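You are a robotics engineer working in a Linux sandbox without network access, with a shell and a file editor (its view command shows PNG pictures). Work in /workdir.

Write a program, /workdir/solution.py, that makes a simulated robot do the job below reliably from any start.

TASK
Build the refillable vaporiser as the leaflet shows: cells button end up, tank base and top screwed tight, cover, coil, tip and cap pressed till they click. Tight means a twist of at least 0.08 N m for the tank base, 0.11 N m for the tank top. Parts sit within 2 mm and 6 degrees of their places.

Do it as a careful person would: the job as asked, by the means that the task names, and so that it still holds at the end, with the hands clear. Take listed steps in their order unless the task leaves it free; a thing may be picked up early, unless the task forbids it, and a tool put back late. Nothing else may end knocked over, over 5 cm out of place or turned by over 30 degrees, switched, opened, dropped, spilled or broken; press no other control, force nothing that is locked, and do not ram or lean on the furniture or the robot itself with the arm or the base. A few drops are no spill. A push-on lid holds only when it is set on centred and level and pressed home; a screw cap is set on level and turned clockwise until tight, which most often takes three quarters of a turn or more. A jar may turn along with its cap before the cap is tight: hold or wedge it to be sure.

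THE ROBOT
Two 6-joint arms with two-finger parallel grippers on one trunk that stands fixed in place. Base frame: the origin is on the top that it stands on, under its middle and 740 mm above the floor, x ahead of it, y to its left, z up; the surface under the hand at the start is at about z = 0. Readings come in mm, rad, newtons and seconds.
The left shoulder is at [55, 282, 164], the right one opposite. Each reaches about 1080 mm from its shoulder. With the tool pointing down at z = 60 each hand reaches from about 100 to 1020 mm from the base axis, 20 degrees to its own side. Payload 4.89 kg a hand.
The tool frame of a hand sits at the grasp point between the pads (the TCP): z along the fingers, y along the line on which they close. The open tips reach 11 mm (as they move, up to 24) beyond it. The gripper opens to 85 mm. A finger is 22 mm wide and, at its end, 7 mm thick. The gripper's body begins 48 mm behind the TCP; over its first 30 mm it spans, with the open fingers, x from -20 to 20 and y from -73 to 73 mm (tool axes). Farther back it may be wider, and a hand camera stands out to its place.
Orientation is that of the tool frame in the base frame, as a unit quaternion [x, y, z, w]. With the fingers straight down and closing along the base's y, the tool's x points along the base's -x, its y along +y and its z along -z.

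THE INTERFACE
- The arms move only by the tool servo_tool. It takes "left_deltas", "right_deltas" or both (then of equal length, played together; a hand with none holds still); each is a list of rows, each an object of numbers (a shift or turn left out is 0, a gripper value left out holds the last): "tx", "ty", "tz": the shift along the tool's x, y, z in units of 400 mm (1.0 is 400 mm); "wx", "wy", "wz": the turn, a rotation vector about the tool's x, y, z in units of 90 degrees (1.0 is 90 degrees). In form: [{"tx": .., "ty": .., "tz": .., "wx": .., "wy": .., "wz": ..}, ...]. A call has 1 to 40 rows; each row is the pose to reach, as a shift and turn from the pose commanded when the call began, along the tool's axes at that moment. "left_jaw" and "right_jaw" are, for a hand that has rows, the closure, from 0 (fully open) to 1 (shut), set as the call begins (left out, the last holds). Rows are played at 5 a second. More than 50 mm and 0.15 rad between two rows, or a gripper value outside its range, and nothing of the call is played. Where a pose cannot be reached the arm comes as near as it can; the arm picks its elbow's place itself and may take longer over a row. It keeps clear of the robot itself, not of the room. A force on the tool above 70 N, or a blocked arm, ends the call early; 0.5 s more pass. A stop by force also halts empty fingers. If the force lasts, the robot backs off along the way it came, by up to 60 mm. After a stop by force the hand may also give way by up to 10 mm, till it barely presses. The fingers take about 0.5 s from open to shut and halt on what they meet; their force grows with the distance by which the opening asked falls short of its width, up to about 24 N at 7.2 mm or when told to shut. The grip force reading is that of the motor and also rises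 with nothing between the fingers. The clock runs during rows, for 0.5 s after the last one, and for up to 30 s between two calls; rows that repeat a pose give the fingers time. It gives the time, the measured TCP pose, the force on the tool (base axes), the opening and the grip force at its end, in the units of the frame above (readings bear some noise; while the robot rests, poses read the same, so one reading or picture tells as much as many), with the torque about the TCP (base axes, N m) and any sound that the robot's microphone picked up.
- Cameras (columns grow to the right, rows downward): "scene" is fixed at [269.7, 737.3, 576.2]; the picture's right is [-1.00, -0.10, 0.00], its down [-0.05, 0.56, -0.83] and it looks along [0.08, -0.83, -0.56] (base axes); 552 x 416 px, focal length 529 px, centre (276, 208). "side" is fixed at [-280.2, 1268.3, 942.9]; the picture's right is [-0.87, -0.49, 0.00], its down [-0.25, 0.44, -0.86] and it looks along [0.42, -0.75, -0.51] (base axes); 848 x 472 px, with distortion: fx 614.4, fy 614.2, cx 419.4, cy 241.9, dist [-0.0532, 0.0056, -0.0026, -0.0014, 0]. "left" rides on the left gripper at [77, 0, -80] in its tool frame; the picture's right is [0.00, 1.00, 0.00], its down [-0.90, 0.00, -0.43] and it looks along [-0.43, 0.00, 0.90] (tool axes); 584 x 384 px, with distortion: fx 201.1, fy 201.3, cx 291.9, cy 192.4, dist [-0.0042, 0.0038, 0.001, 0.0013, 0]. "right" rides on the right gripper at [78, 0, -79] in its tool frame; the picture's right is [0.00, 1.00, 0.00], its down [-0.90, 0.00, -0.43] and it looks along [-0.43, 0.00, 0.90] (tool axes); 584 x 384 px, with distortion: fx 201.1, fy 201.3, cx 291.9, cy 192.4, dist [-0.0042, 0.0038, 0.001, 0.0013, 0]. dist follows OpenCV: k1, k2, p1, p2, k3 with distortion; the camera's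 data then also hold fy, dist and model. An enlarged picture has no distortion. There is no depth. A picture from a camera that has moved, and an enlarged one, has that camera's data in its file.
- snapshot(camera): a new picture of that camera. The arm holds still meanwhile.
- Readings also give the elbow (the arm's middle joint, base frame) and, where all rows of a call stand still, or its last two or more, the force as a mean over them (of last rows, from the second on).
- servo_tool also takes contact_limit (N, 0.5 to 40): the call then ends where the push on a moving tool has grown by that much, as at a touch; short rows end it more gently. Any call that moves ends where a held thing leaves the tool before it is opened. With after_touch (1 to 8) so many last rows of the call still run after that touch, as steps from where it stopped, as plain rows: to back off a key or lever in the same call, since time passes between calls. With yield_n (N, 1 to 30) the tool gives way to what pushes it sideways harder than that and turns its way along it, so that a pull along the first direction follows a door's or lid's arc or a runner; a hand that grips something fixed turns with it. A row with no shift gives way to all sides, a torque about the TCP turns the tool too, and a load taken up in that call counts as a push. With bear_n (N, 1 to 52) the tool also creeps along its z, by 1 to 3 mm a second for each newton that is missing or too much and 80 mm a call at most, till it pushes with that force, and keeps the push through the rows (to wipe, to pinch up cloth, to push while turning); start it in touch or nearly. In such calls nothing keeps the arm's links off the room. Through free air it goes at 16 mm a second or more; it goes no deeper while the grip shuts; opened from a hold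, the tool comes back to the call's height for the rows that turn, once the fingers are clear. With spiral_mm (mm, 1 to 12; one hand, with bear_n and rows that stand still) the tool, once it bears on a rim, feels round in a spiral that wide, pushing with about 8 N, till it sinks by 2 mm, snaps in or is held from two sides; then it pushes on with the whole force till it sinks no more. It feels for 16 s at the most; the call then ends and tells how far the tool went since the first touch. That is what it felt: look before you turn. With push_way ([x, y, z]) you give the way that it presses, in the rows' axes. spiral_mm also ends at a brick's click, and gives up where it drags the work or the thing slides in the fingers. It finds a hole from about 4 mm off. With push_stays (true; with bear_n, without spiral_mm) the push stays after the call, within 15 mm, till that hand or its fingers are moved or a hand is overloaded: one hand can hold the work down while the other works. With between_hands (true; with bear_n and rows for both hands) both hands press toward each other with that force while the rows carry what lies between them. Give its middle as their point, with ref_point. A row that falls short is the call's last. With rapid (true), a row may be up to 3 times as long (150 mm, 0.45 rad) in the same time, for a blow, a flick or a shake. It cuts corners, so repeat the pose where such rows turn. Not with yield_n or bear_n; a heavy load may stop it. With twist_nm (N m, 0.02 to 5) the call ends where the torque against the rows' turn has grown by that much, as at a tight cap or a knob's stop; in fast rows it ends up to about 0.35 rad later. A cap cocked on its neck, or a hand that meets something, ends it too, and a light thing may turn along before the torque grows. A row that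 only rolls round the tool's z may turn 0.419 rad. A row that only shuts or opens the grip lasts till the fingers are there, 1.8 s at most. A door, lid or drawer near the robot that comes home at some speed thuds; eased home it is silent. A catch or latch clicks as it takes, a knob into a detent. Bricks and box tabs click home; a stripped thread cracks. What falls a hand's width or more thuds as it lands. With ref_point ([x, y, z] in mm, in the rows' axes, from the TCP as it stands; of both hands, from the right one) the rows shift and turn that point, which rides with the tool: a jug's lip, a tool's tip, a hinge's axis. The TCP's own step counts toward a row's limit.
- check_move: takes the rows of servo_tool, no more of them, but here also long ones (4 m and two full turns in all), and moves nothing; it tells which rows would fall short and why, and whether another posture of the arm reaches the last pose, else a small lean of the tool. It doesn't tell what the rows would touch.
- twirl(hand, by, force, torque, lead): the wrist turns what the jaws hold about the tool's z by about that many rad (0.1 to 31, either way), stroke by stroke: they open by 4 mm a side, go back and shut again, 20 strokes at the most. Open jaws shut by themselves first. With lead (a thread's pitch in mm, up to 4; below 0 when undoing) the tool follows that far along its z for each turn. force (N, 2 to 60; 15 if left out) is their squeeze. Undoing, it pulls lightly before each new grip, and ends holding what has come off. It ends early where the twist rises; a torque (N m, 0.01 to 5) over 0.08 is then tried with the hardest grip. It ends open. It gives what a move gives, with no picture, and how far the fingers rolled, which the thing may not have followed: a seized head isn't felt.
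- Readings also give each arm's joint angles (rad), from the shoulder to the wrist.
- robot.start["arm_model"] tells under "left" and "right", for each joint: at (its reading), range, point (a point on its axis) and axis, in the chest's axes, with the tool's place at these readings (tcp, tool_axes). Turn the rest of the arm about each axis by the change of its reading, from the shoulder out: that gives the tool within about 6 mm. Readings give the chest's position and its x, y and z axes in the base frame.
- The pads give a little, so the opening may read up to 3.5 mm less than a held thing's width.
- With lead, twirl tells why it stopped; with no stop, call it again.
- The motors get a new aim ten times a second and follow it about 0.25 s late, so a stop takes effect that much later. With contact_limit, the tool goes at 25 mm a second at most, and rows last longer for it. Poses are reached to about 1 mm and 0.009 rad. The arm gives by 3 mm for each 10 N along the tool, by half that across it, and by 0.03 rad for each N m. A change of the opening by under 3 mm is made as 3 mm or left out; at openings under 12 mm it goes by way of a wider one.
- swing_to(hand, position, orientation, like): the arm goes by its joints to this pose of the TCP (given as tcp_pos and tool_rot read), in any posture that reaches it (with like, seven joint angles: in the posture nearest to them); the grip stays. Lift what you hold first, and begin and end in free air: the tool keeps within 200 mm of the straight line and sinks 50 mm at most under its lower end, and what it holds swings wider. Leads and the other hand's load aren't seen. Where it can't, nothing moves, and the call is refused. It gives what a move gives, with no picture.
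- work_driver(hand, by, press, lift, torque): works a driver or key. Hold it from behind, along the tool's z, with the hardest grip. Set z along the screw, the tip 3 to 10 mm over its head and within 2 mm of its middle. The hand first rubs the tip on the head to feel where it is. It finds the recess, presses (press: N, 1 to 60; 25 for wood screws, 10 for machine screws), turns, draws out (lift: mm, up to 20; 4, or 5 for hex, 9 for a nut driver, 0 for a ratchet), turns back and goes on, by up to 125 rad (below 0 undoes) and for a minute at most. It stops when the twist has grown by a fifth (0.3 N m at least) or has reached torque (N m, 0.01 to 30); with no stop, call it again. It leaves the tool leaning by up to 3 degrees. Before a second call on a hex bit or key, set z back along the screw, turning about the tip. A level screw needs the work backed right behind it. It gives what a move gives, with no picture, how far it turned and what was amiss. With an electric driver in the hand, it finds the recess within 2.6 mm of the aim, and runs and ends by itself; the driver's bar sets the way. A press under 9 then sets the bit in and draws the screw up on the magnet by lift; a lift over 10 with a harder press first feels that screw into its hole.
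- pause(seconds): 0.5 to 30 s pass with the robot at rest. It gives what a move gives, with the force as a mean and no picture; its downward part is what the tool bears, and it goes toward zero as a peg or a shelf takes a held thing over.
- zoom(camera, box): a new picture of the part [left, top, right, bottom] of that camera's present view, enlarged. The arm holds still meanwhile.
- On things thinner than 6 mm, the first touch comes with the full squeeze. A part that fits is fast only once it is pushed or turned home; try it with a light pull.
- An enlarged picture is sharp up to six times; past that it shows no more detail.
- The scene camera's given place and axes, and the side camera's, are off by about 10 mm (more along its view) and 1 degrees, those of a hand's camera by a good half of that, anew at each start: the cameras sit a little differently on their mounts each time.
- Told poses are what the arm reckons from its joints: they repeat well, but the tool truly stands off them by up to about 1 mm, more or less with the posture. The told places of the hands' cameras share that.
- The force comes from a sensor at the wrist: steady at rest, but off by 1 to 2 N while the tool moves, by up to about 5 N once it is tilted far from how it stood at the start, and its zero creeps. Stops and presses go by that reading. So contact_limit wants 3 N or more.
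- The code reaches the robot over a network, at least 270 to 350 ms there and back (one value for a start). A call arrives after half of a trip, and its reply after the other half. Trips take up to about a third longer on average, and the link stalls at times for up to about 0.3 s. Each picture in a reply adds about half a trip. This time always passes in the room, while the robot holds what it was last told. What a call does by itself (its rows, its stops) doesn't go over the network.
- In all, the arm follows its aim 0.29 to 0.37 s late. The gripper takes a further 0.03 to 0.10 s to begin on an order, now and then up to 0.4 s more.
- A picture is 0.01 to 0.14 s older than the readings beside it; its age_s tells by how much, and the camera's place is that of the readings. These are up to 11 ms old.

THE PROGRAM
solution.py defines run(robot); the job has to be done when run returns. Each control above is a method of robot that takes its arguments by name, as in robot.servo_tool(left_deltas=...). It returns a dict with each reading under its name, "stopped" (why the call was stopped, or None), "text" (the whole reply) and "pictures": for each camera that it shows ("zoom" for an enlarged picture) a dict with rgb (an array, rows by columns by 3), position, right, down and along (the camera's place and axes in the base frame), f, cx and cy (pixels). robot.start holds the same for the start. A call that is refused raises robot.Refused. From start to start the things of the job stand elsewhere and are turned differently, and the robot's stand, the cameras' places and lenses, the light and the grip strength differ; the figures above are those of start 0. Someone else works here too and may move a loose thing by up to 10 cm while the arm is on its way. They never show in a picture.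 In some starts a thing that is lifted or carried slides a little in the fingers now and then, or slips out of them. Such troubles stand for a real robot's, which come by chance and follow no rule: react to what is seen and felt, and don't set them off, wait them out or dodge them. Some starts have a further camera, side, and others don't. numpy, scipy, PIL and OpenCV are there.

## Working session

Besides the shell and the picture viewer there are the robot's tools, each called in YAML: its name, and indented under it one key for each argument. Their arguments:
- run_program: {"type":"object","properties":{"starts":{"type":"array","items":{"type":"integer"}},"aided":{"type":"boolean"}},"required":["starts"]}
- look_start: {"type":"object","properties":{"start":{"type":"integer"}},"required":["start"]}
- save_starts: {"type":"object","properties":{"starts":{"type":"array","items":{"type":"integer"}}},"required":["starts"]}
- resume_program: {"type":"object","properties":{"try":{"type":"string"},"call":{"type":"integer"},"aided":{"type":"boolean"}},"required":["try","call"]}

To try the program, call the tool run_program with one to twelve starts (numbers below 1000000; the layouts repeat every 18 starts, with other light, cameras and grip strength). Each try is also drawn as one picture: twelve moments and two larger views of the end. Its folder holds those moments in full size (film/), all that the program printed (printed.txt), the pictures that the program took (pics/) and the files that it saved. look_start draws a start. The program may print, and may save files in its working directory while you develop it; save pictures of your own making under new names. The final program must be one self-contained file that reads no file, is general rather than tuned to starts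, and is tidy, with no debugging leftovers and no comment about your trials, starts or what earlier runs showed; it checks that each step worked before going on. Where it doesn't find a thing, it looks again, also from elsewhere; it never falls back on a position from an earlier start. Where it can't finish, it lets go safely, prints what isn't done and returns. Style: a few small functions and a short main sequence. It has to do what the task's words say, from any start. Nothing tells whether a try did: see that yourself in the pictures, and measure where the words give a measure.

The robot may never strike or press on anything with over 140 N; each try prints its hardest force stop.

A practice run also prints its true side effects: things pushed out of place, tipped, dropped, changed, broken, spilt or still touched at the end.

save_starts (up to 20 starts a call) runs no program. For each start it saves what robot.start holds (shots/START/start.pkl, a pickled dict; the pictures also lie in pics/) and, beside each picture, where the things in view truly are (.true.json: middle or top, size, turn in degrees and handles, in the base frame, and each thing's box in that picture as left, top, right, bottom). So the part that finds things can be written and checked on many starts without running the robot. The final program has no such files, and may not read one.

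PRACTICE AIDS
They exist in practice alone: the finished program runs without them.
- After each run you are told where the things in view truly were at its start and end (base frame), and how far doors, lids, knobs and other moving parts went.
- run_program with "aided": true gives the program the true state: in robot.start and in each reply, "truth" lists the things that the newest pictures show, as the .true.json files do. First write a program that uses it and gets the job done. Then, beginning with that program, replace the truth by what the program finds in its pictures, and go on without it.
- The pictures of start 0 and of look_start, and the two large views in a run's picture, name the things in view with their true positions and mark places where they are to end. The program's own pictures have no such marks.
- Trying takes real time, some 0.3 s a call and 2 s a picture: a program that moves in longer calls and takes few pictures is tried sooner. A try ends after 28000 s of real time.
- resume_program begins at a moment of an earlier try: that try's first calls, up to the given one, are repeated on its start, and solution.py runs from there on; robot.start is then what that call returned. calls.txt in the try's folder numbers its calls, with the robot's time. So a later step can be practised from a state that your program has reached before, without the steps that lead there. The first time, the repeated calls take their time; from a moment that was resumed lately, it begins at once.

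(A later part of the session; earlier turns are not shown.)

View /workdir/runs/002_start0/pics/003_left.png

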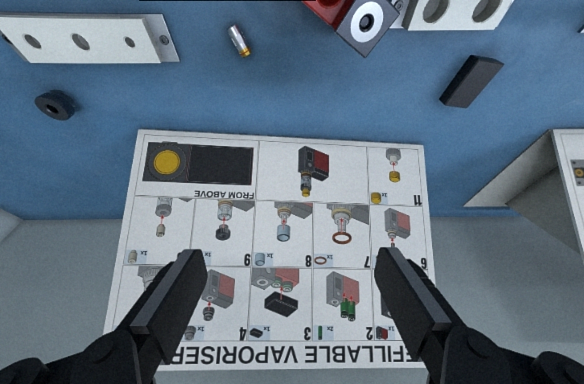

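View /workdir/runs/002_start0/film.png

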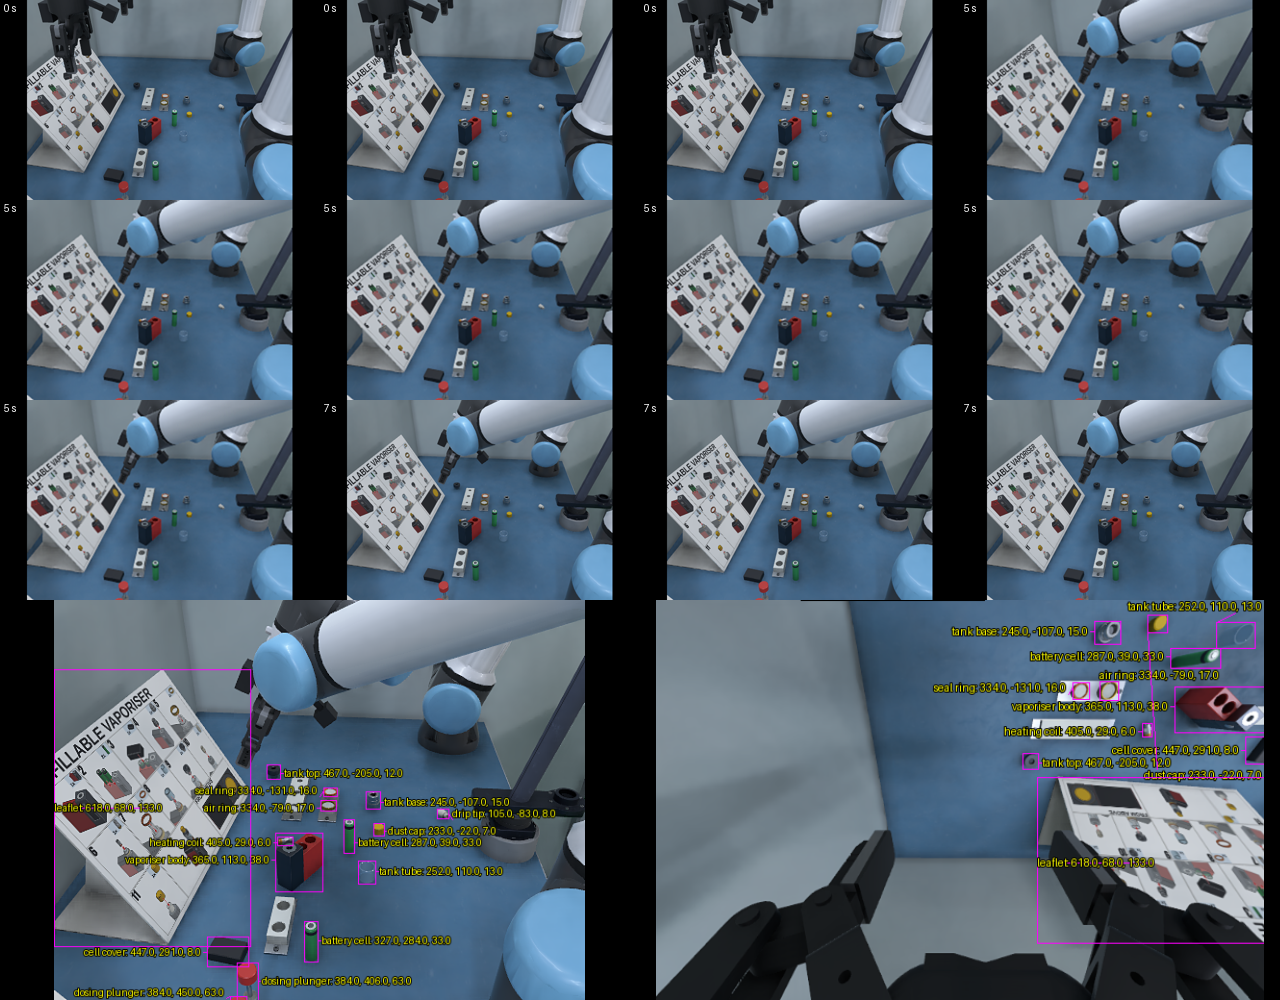

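```bash
cd /workdir; cat > solution.py <<'E'
import numpy as np, cv2, pickle
from scipy.spatial.transform import Rotation as Rot

def save(name, pic):
    cv2.imwrite(name+'.png', cv2.cvtColor(np.asarray(pic['rgb']), cv2.COLOR_RGB2BGR))

def proj(pic, p):
    d = np.asarray(p,float)-pic['position']
    z = d@pic['along']
    return np.array([pic['cx']+pic['f']*(d@pic['right'])/z, pic['cy']+pic['f']*(d@pic['down'])/z])

def run(robot):
    s = robot.start
    R = Rot.from_euler('y', -55, degrees=True) * Rot.from_quat([0,1,0,0])
    r = robot.swing_to(hand='right', position=[420,-400,380], orientation=[0,1,0,0])
    r = robot.swing_to(hand='left', position=[470,75,290], orientation=list(R.as_quat()))
    r = robot.snapshot(camera='left')
    pics=[]
    for j in range(4):
        for i in range(4):
            box=[100+i*96,0+j*64,100+(i+1)*96,(j+1)*64]
            r = robot.zoom(camera='left', box=box)
            pics.append(r['pictures']['zoom'])
    pickle.dump(pics,open('leaf.pkl','wb'))
E
```

```text
(no output)
```

run_program:
  starts: [0]
  aided: true

```text
start 0: the program ran to its end; ended at 12 s after 19 calls; force stops 0; side effects: none; picture: runs/003_start0/film.png
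truly, at the start (base frame, mm): vaporiser body middle [365.0, 113.0, 38.0], turned 58.0 degrees; battery cell middle [327.0, 284.0, 33.0], turned 132.0 degrees; battery cell middle [287.0, 39.0, 33.0], turned -77.0 degrees; air ring middle [334.0, -79.0, 17.0], turned -89.0 degrees; seal ring middle [334.0, -131.0, 16.0], turned -90.0 degrees; tank tube middle [252.0, 110.0, 13.0], turned 132.0 degrees; cell cover middle [447.0, 291.0, 8.0], turned -8.0 degrees; tank base middle [245.0, -107.0, 15.0], turned 160.0 degrees; heating coil middle [405.0, 29.0, 6.0], turned -63.0 degrees; tank top middle [467.0, -205.0, 12.0], turned 139.0 degrees; drip tip middle [105.0, -83.0, 8.0], turned 130.0 degrees; dust cap middle [233.0, -22.0, 7.0], turned 60.0 degrees; dosing plunger middle [384.0, 406.0, 63.0], turned -90.0 degrees; dosing plunger middle [384.0, 450.0, 63.0], turned -90.0 degrees; leaflet middle [618.0, 68.0, 133.0], turned -94.0 degrees; dosing plunger middle [384.0, 494.0, 63.0], turned -90.0 degrees
truly, at the end (base frame, mm): vaporiser body middle [365.0, 113.0, 38.0], turned 58.0 degrees; battery cell middle [327.0, 284.0, 33.0], turned 132.0 degrees; battery cell middle [287.0, 39.0, 33.0], turned -77.0 degrees; air ring middle [334.0, -79.0, 17.0], turned -89.0 degrees; seal ring middle [334.0, -131.0, 16.0], turned -90.0 degrees; tank tube middle [252.0, 110.0, 13.0], turned 132.0 degrees; cell cover middle [447.0, 291.0, 8.0], turned -8.0 degrees; tank base middle [245.0, -107.0, 15.0], turned 160.0 degrees; heating coil middle [405.0, 29.0, 6.0], turned -63.0 degrees; tank top middle [467.0, -205.0, 12.0], turned 139.0 degrees; drip tip middle [105.0, -83.0, 8.0], turned 130.0 degrees; dust cap middle [233.0, -22.0, 7.0], turned 60.0 degrees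; leaflet middle [618.0, 68.0, 133.0], turned -94.0 degrees; dosing plunger middle [384.0, 406.0, 63.0], turned -90.0 degrees; dosing plunger middle [384.0, 450.0, 63.0], turned -90.0 degrees
```

```bash
cd /workdir; ls runs/003_start0; python3 -c "
import pickle,numpy as np,cv2
p=pickle.load(open('runs/003_start0/leaf.pkl','rb'))
print([q['rgb'].shape for q in p])
rows=[np.hstack([cv2.resize(p[j*4+i]['rgb'],(576,384)) for i in range(4)]) for j in range(4)]
m=np.vstack(rows)[::-1,::-1,::-1]
cv2.imwrite('pics/leaf.png',m); print(m.shape)
"
```

```text
calls.txt
film
film.png
leaf.pkl
pics
printed.txt
solution.py
[(385, 584, 3), (385, 584, 3), (385, 584, 3), (385, 584, 3), (385, 584, 3), (385, 584, 3), (385, 584, 3), (385, 584, 3), (385, 584, 3), (385, 584, 3), (385, 584, 3), (385, 584, 3), (385, 584, 3), (385, 584, 3), (385, 584, 3), (385, 584, 3)]
(1536, 2304, 3)
```

View /workdir/pics/leaf.png

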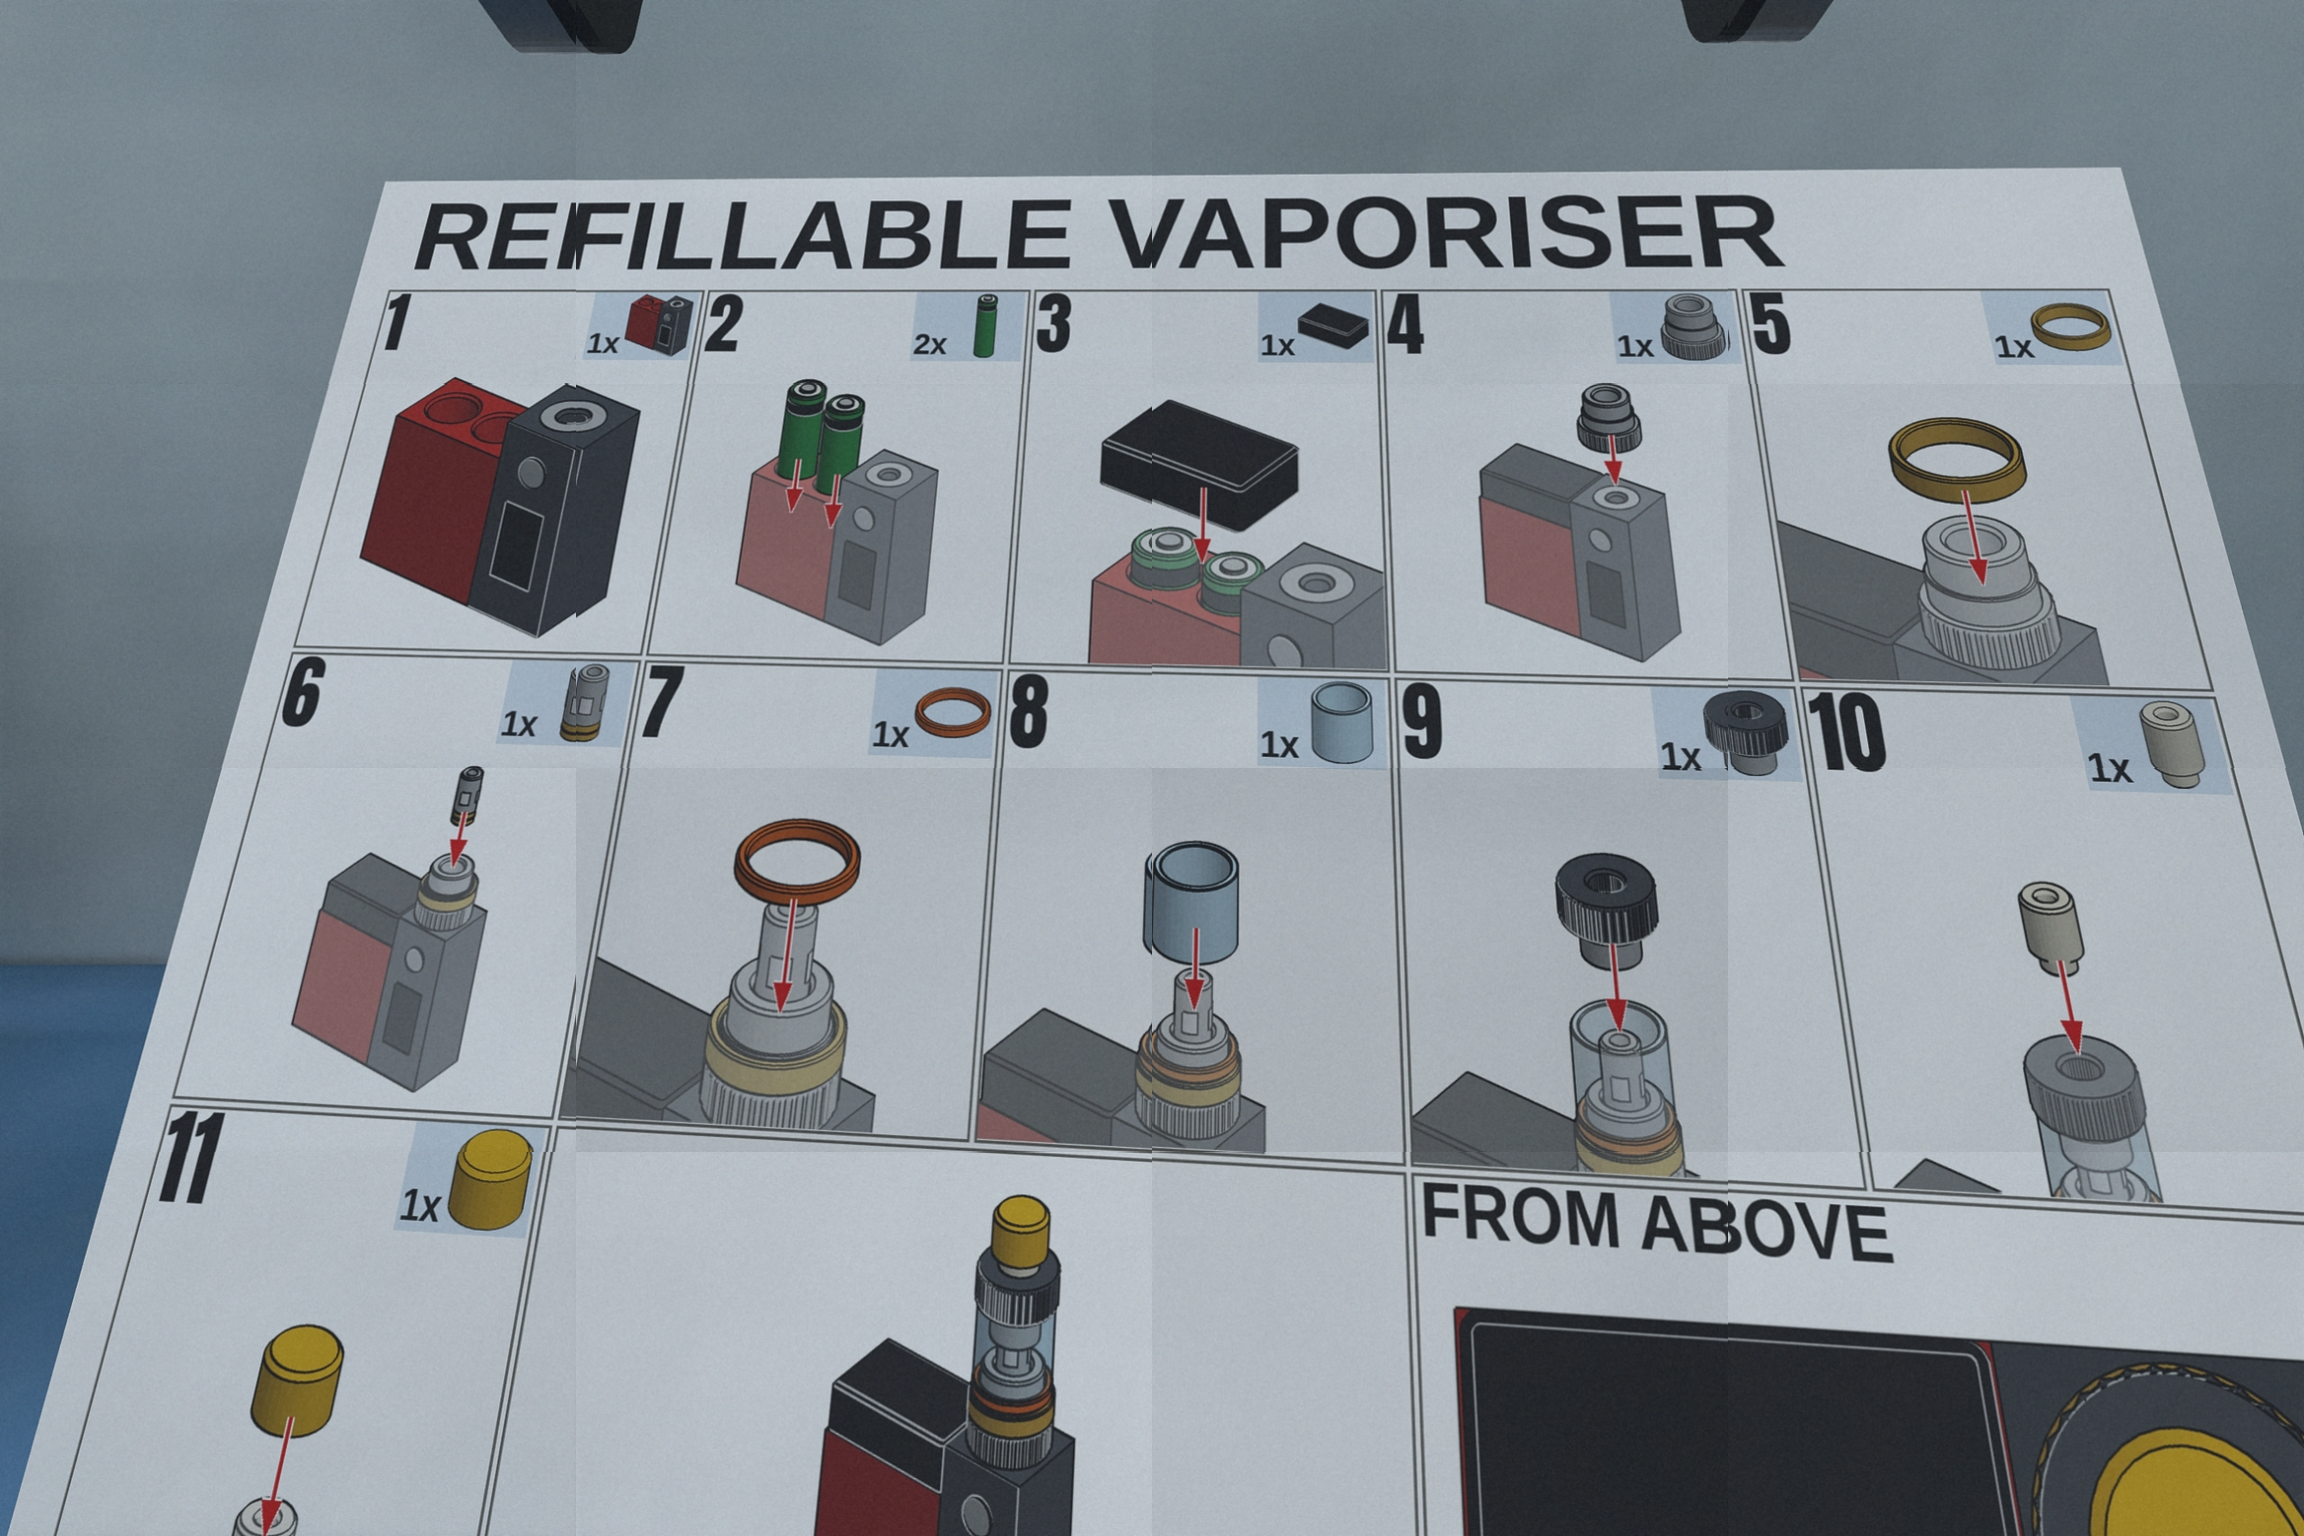

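```bash
cd /workdir; python3 -c "
import pickle,numpy as np,cv2
ims=[]
for s in range(18):
    st=pickle.load(open(f'shots/{s}/start.pkl','rb'))
    im=st['pictures']['scene']['rgb'][:,:,::-1].copy()
    cv2.putText(im,str(s),(5,25),0,0.9,(0,255,255),2)
    ims.append(im)
cv2.imwrite('pics/scenesA.png',np.vstack([np.hstack(ims[i*3:i*3+3]) for i in range(3)]))
cv2.imwrite('pics/scenesB.png',np.vstack([np.hstack(ims[i*3:i*3+3]) for i in range(3,6)]))
ims=[]
for s in range(18):
    st=pickle.load(open(f'shots/{s}/start.pkl','rb'))
    im=st['pictures']['side']['rgb'][:,:,::-1].copy()
    cv2.putText(im,str(s),(5,25),0,0.9,(0,255,255),2)
    ims.append(cv2.resize(im,(636,354),interpolation=cv2.INTER_AREA))
cv2.imwrite('pics/sidesA.png',np.vstack([np.hstack(ims[i*3:i*3+3]) for i in range(3)]))
cv2.imwrite('pics/sidesB.png',np.vstack([np.hstack(ims[i*3:i*3+3]) for i in range(3,6)]))
"
```

```text
(no output)
```

View /workdir/pics/scenesA.png

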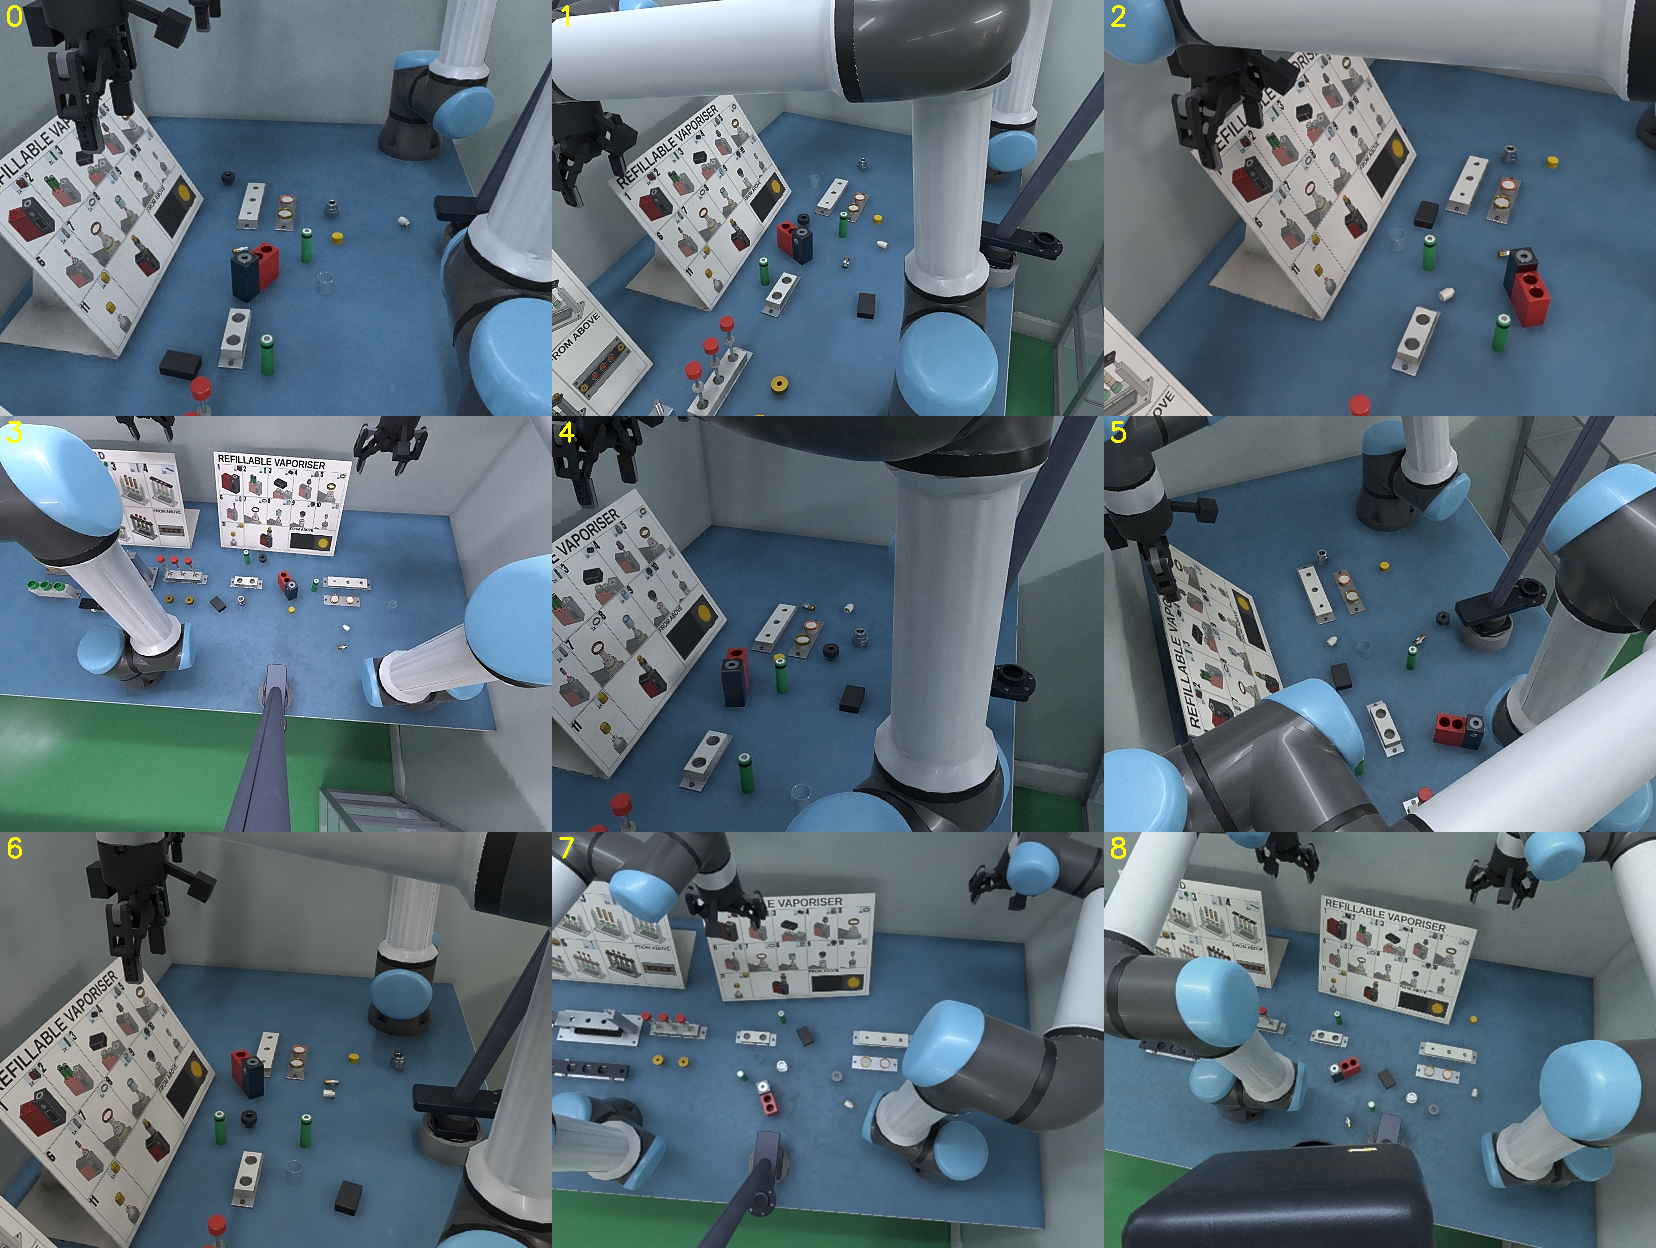

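View /workdir/pics/scenesB.png

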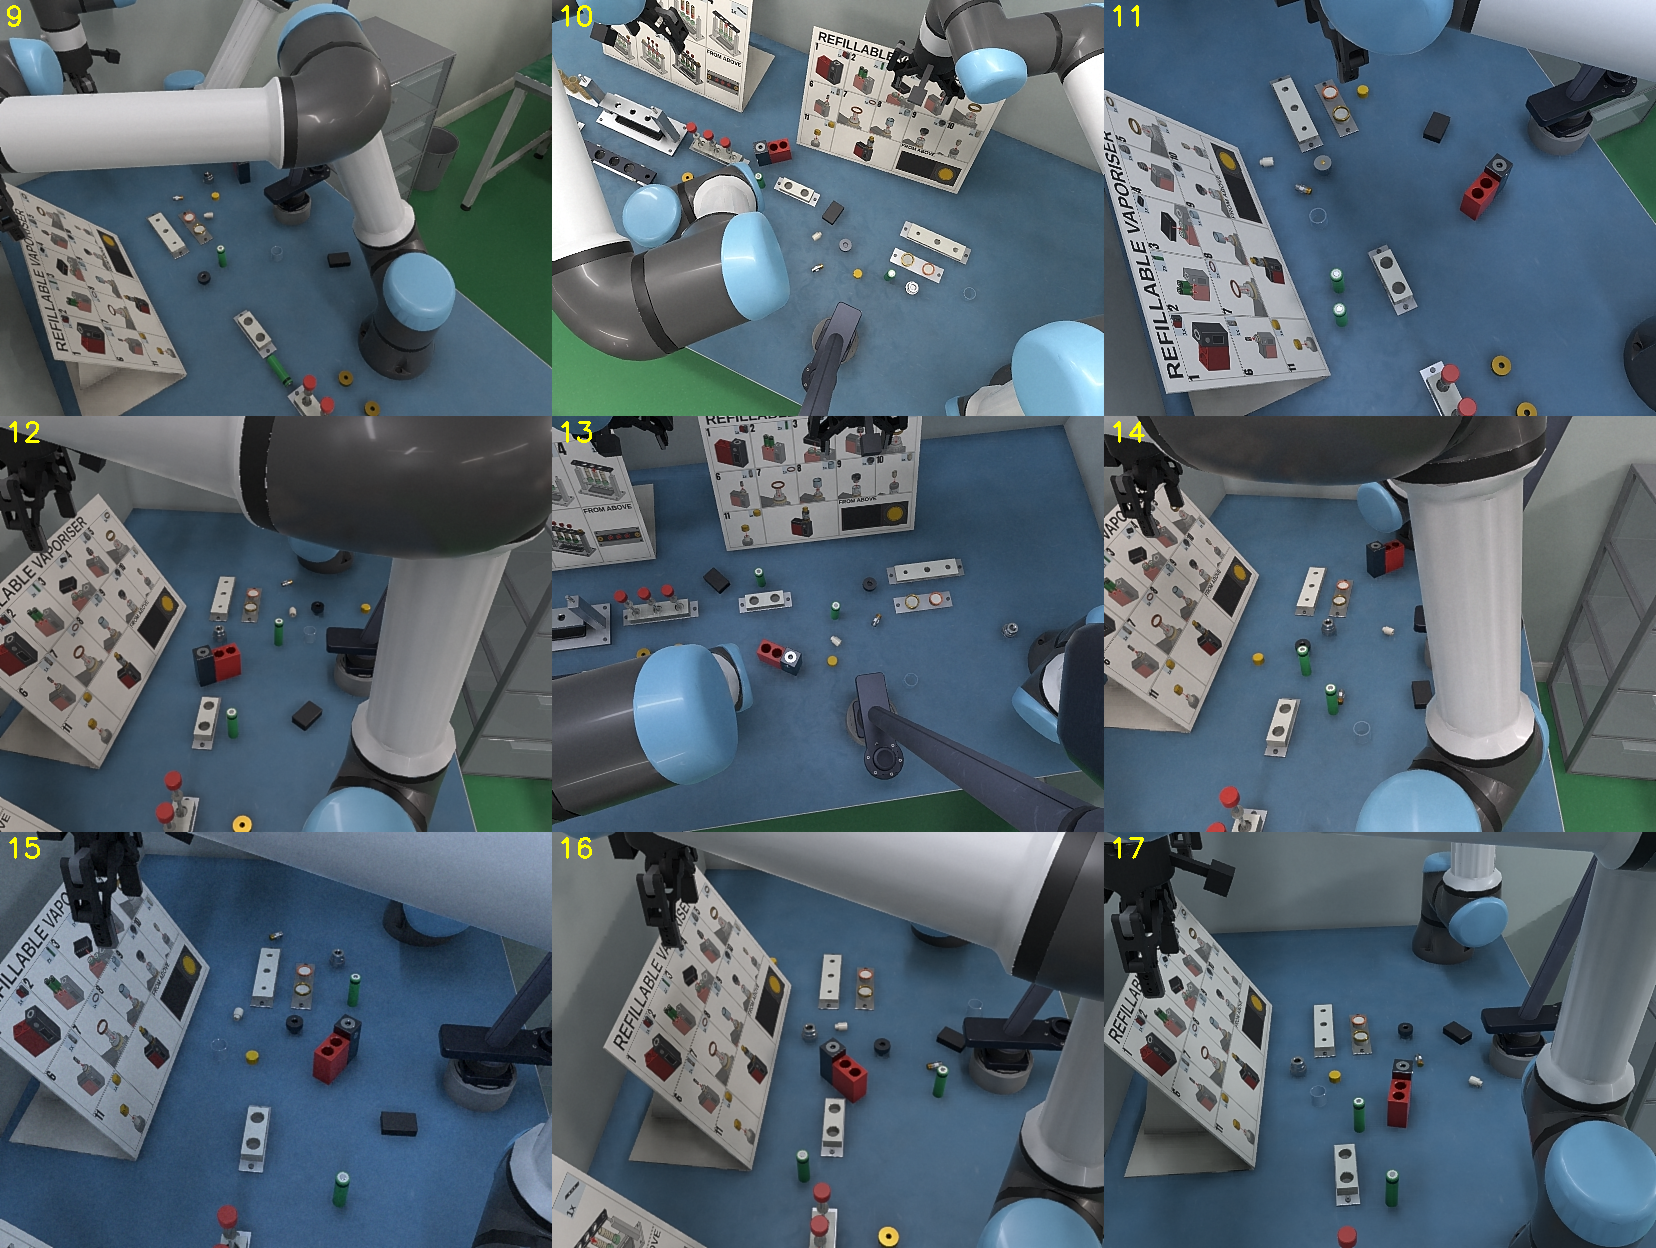

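View /workdir/pics/sidesB.png

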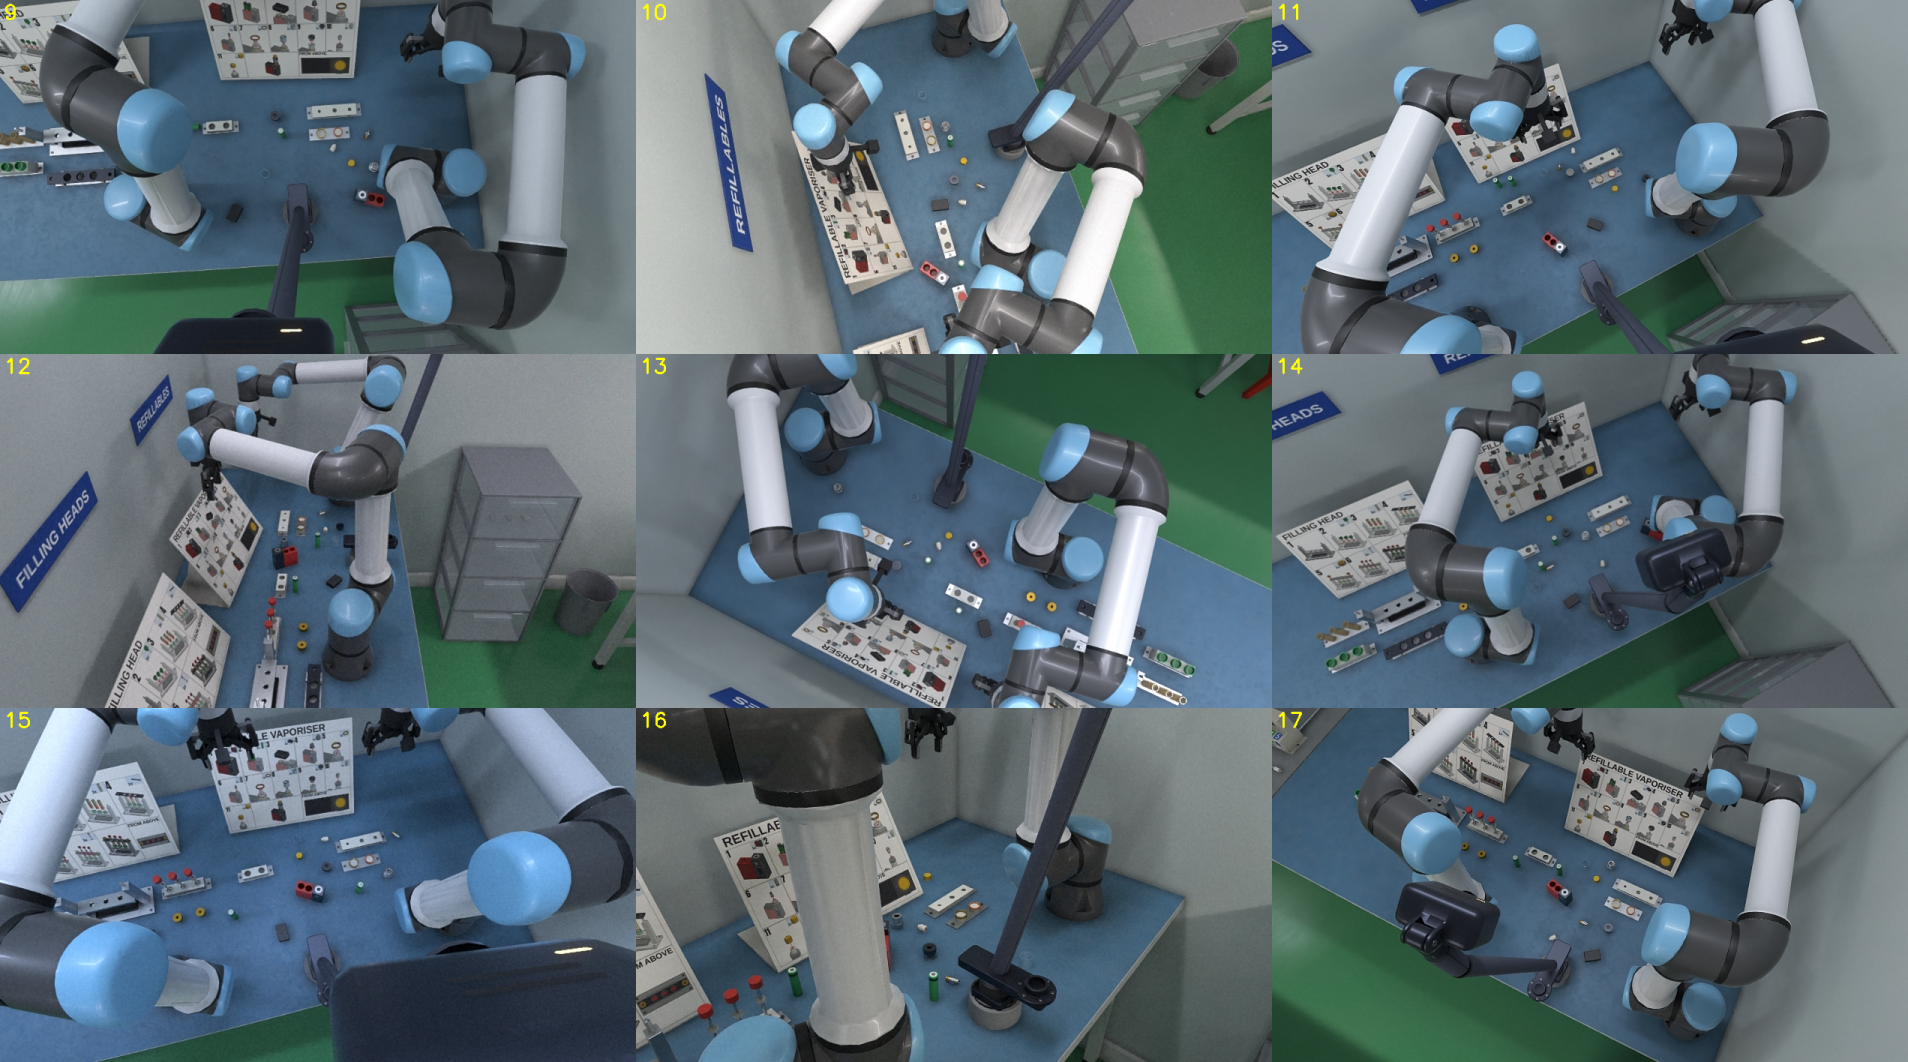

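```bash
mkdir -p /workdir/dev; cd /workdir; cat > dev/explib.py <<'E'
import numpy as np, cv2, pickle
from scipy.spatial.transform import Rotation as Rot
A=lambda *a: np.array(a[0] if len(a)==1 else a,float)
DOWN=Rot.from_quat([0,1,0,0]).as_matrix()
def rz(d): return Rot.from_euler('z',d,degrees=True).as_matrix()
def ry(d): return Rot.from_euler('y',d,degrees=True).as_matrix()
def rx(d): return Rot.from_euler('x',d,degrees=True).as_matrix()
def ori(yaw=0,pitch=0): return rz(yaw)@ry(-pitch)@DOWN
CAMP=A(78,0,-79.5)
class B:
    def __init__(s,robot):
        s.r=robot; s.last=dict(robot.start); s.pics={}
    def call(s,name,**k):
        r=getattr(s.r,name)(**k)
        s.last.update({a:b for a,b in r.items()})
        return r
    def pose(s,h): return A(s.last[h+'_tcp_pos']), Rot.from_quat(s.last[h+'_tool_rot']).as_matrix()
    def rows(s,h,way,step=40,rstep=0.13):
        p0,R0=s.pose(h); rows=[]; pa,Ra=p0,R0
        for p,R in way:
            p=A(p); R=Ra if R is None else R
            rv=Rot.from_matrix(Ra.T@R).as_rotvec()
            n=max(1,int(np.ceil(max(np.linalg.norm(p-pa)/step,np.linalg.norm(rv)/rstep))))
            for i in range(1,n+1):
                pi=pa+(p-pa)*i/n; Ri=Ra@Rot.from_rotvec(rv*i/n).as_matrix()
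                t=R0.T@(pi-p0)/400; w=Rot.from_matrix(R0.T@Ri).as_rotvec()/(np.pi/2)
                rows.append(dict(zip(['tx','ty','tz','wx','wy','wz'],map(float,[*t,*w]))))
            pa,Ra=p,R
        return rows
    def go(s,h,p,R=None,step=40,jaw=None,hold=1,**k):
        rows=s.rows(h,[(p,R)],step)
        rows+= [rows[-1]]*hold
        if jaw is not None: k[h+'_jaw']=jaw
        if len(rows)>40:
            s.call('servo_tool',**{h+'_deltas':rows[:35]},**k)
            return s.go(h,p,R,step,jaw,hold)
        return s.call('servo_tool',**{h+'_deltas':rows},**k)
    def jaw(s,h,w,n=3):
        return s.call('servo_tool',**{h+'_deltas':[{}]*n,h+'_jaw':float(np.clip(1-w/85,0,1))})
    def show(s,h,tag=''):
        l=s.last
        print(tag,'t',l['t'],'p',l[h+'_tcp_pos'],'q',l[h+'_tool_rot'],'F',l[h+'_contact_force'],'T',l[h+'_torque'],'w',l[h+'_gripper_width'],'gf',l[h+'_gripper_force'],'stop',l['stopped'])
    def cam(s,h):
        p,R=s.pose(h)
        return dict(position=p+R@CAMP,right=R@A(0,1,0),down=R@A(-.9025,0,-.431),along=R@A(-.431,0,.9025),f=201.1,cx=291.9,cy=192.4)
    def zoom(s,h,pt,mag=6,name=None):
        u,v=proj(s.cam(h),pt); w,hh=584/mag,384/mag
        l=min(max(u-w/2,0),584-w); t=min(max(v-hh/2,0),384-hh)
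        r=s.r.zoom(camera=h,box=[l,t,l+w,t+hh]); pic=r['pictures']['zoom']
        pic['tcp']=s.pose(h); pic['truth']=r.get('truth')
        if name: s.pics[name]=pic
        return pic
    def look(s,h,pt,R,dist,ang=-8):
        # put pt at angle ang (deg, toward picture-down) from camera axis
        d=Rot.from_euler('y',-ang,degrees=True).as_matrix()@A(-.431,0,.9025)
        return s.go(h,A(pt)-R@(CAMP+d*dist),R)
    def dump(s,n='pics.pkl'): pickle.dump(s.pics,open(n,'wb'))
def proj(pic, p):
    d = np.asarray(p,float)-pic['position']
    z = d@pic['along']
    return np.array([pic['cx']+pic['f']*(d@pic['right'])/z, pic['cy']+pic['f']*(d@pic['down'])/z]).T
def truth(b,name): return [t for t in b.r.start['truth'] if t['name']==name]
E
cat > dev/e1.py <<'E'
def run(robot):
    b=B(robot)
    b.go('right',[420,-400,380],DOWN)
    T={t['name']:A(t['centre']) for t in robot.start['truth']}
    T['cell']=A(327,284,55)
    T['rack2']=A(384,225,20); T['rack3']=A(392,-105,20); T['body']=A(365,113,65)
    h='left'
    b.go(h,[400,270,250],DOWN)
    for n in ['cell','cell cover','rack2','body','tank tube','heating coil','dust cap']:
        for pitch in [0,25]:
            R=ori(0,pitch)
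            b.look(h,T[n],R,200 if n!='cell cover' else 220,-22 if pitch==0 else -5)
            b.zoom(h,T[n],6 if n not in('rack2','body') else 4.5,f'{n}_{pitch}')
            b.show(h,n)
    b.go(h,[400,400,300],DOWN)
    h='right'
    b.go(h,[400,-200,250],DOWN)
    for n in ['tank top','rack3','seal ring','air ring','tank base','drip tip']:
        for pitch in [0,25]:
            R=ori(0 if n!='drip tip' else 90,pitch)
            b.look(h,T[n],R,180,-22 if pitch==0 else -5)
            b.zoom(h,T[n],6 if n not in('rack3','body') else 3,f'{n}_{pitch}')
            b.show(h,n)
    b.dump()
E
cat dev/explib.py dev/e1.py > solution.py
cat > dev/sheet.py <<'E'
import sys,pickle,numpy as np,cv2
def sheet(ims,names,out,cols=3,scale=1.0):
    H=max(i.shape[0] for i in ims); W=max(i.shape[1] for i in ims)
    tiles=[]
    for im,n in zip(ims,names):
        t=np.zeros((H,W,3),np.uint8); t[:im.shape[0],:im.shape[1]]=im
        if scale!=1: t=cv2.resize(t,None,fx=scale,fy=scale,interpolation=cv2.INTER_AREA)
        cv2.putText(t,str(n),(5,16),0,0.55,(0,255,255),1); tiles.append(t)
    while len(tiles)%cols: tiles.append(np.zeros_like(tiles[0]))
    cv2.imwrite(out,np.vstack([np.hstack(tiles[i:i+cols]) for i in range(0,len(tiles),cols)]))
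if __name__=='__main__':
    p=pickle.load(open(sys.argv[1],'rb')); a,b=int(sys.argv[2]),int(sys.argv[3])
    ks=list(p)[a:b]
    sheet([p[k]['rgb'][:,:,::-1] for k in ks],ks,sys.argv[4],int(sys.argv[5]) if len(sys.argv)>5 else 3,float(sys.argv[6]) if len(sys.argv)>6 else 1)
E
```

```text
(no output)
```

run_program:
  starts: [0]
  aided: true

```text
start 0: the program ran to its end; ended at 75 s after 56 calls; force stops 0; side effects: none; picture: runs/004_start0/film.png
truly, at the start (base frame, mm): vaporiser body middle [365.0, 113.0, 38.0], turned 58.0 degrees; battery cell middle [327.0, 284.0, 33.0], turned 132.0 degrees; battery cell middle [287.0, 39.0, 33.0], turned -77.0 degrees; air ring middle [334.0, -79.0, 17.0], turned -89.0 degrees; seal ring middle [334.0, -131.0, 16.0], turned -90.0 degrees; tank tube middle [252.0, 110.0, 13.0], turned 132.0 degrees; cell cover middle [447.0, 291.0, 8.0], turned -8.0 degrees; tank base middle [245.0, -107.0, 15.0], turned 160.0 degrees; heating coil middle [405.0, 29.0, 6.0], turned -63.0 degrees; tank top middle [467.0, -205.0, 12.0], turned 139.0 degrees; drip tip middle [105.0, -83.0, 8.0], turned 130.0 degrees; dust cap middle [233.0, -22.0, 7.0], turned 60.0 degrees; dosing plunger middle [384.0, 406.0, 63.0], turned -90.0 degrees; dosing plunger middle [384.0, 450.0, 63.0], turned -90.0 degrees; leaflet middle [618.0, 68.0, 133.0], turned -94.0 degrees; dosing plunger middle [384.0, 494.0, 63.0], turned -90.0 degrees
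truly, at the end (base frame, mm): vaporiser body middle [365.0, 113.0, 38.0], turned 58.0 degrees; battery cell middle [327.0, 284.0, 33.0], turned 132.0 degrees; battery cell middle [287.0, 39.0, 33.0], turned -77.0 degrees; air ring middle [334.0, -79.0, 17.0], turned -89.0 degrees; seal ring middle [334.0, -131.0, 16.0], turned -90.0 degrees; tank tube middle [252.0, 110.0, 13.0], turned 132.0 degrees; cell cover middle [447.0, 291.0, 8.0], turned -8.0 degrees; tank base middle [245.0, -107.0, 15.0], turned 160.0 degrees; heating coil middle [405.0, 29.0, 6.0], turned -63.0 degrees; tank top middle [467.0, -205.0, 12.0], turned 139.0 degrees; drip tip middle [105.0, -83.0, 8.0], turned 130.0 degrees; dust cap middle [233.0, -22.0, 7.0], turned 60.0 degrees; dosing plunger middle [384.0, 406.0, 63.0], turned -90.0 degrees; dosing plunger middle [384.0, 450.0, 63.0], turned -90.0 degrees; dosing plunger middle [384.0, 494.0, 63.0], turned -90.0 degrees; thumb nut middle [294.0, 415.0, 9.0], turned -90.0 degrees
] F [-0.1, -0.1, 0.9] T [0.01, -0.02, 0.01] w 85.1 gf 0.2 stop None
tank tube t 28.0 p [213.9, 110.0, 113.8] q [0.0, 0.977, -0.001, 0.216] F [0.6, 0.1, 0.4] T [-0.02, 0.11, -0.01] w 85.1 gf 0.1 stop None
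heating coil t 30.9 p [470.8, 29.7, 125.8] q [0.001, 1.0, 0.001, 0.0] F [-0.3, 1.0, -0.5] T [-0.15, -0.04, -0.01] w 85.1 gf 0.1 stop None
heating coil t 33.3 p [366.2, 29.1, 107.4] q [-0.005, 0.976, 0.002, 0.216] F [0.6, 0.3, 0.2] T [-0.03, 0.1, -0.04] w 85.1 gf 0.0 stop None
dust cap t 35.7 p [298.0, -21.5, 127.6] q [0.003, 1.0, 0.0, -0.001] F [-0.7, 0.0, 0.5] T [0.0, -0.1, 0.01] w 85.1 gf 0.0 stop None
dust cap t 38.1 p [195.3, -22.7, 107.4] q [0.002, 0.976, -0.001, 0.217] F [0.4, 0.6, 0.2] T [-0.09, 0.07, -0.05] w 85.1 gf 0.0 stop None
tank top t 46.7 p [534.5, -205.0, 112.2] q [0.0, 1.0, 0.0, 0.0] F [-0.3, 0.5, 0.7] T [-0.08, -0.05, 0.01] w 85.1 gf 0.0 stop None
tank top t 49.1 p [442.4, -204.7, 99.0] q [0.0, 0.976, 0.0, 0.218] F [1.4, 1.3, -0.9] T [-0.14, 0.09, -0.08] w 85.1 gf 0.0 stop None
rack3 t 51.4 p [459.2, -105.3, 120.4] q [0.001, 1.0, -0.001, -0.002] F [-0.2, -0.1, 0.2] T [0.01, -0.05, -0.01] w 85.1 gf 0.0 stop None
rack3 t 53.8 p [367.7, -105.0, 107.2] q [0.001, 0.976, 0.0, 0.216] F [0.4, 1.3, -0.9] T [-0.16, -0.04, -0.1] w 85.1 gf 0.1 stop None
seal ring t 56.1 p [401.7, -131.3, 115.5] q [-0.003, 1.0, 0.003, 0.002] F [-0.7, 0.2, -0.1] T [-0.03, -0.11, 0.0] w 85.1 gf 0.1 stop None
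seal ring t 58.5 p [309.8, -130.6, 103.9] q [0.001, 0.976, -0.003, 0.216] F [0.4, 0.9, -1.6] T [-0.1, -0.08, -0.08] w 85.1 gf 0.0 stop None
air ring t 60.9 p [401.1, -78.9, 116.2] q [0.001, 1.0, 0.002, -0.003] F [-0.3, -0.1, 0.0] T [0.01, -0.07, 0.0] w 85.1 gf 0.1 stop None
air ring t 63.2 p [309.8, -79.0, 104.3] q [-0.002, 0.976, 0.001, 0.218] F [0.7, 0.6, -1.6] T [-0.06, -0.04, -0.05] w 85.1 gf 0.1 stop None
tank base t 65.6 p [311.8, -107.3, 115.1] q [-0.001, 1.0, -0.003, 0.0] F [0.1, 0.7, 0.0] T [-0.07, 0.01, 0.0] w 85.1 gf 0.1 stop None
tank base t 68.0 p [220.7, -106.2, 101.8] q [0.001, 0.976, 0.0, 0.218] F [0.9, 1.3, -1.3] T [-0.13, 0.01, -0.09] w 85.1 gf 0.0 stop None
drip tip t 72.2 p [104.8, -16.5, 108.3] q [-0.707, 0.707, 0.003, -0.001] F [0.2, 0.1, -0.4] T [0.0, 0.01, 0.01] w 85.1 gf 0.0 stop None
drip tip t 74.0 p [105.5, -44.9, 102.1] q [-0.705, 0.706, 0.049, 0.046] F [-0.8, 0.3, 0.9] T [-0.05, -0.12, -0.03] w 85.1 gf 0.1 stop stopped in row 4 (right hand): the arm was blocked (forearm on something outside); the commanded pose is now the measured one
```

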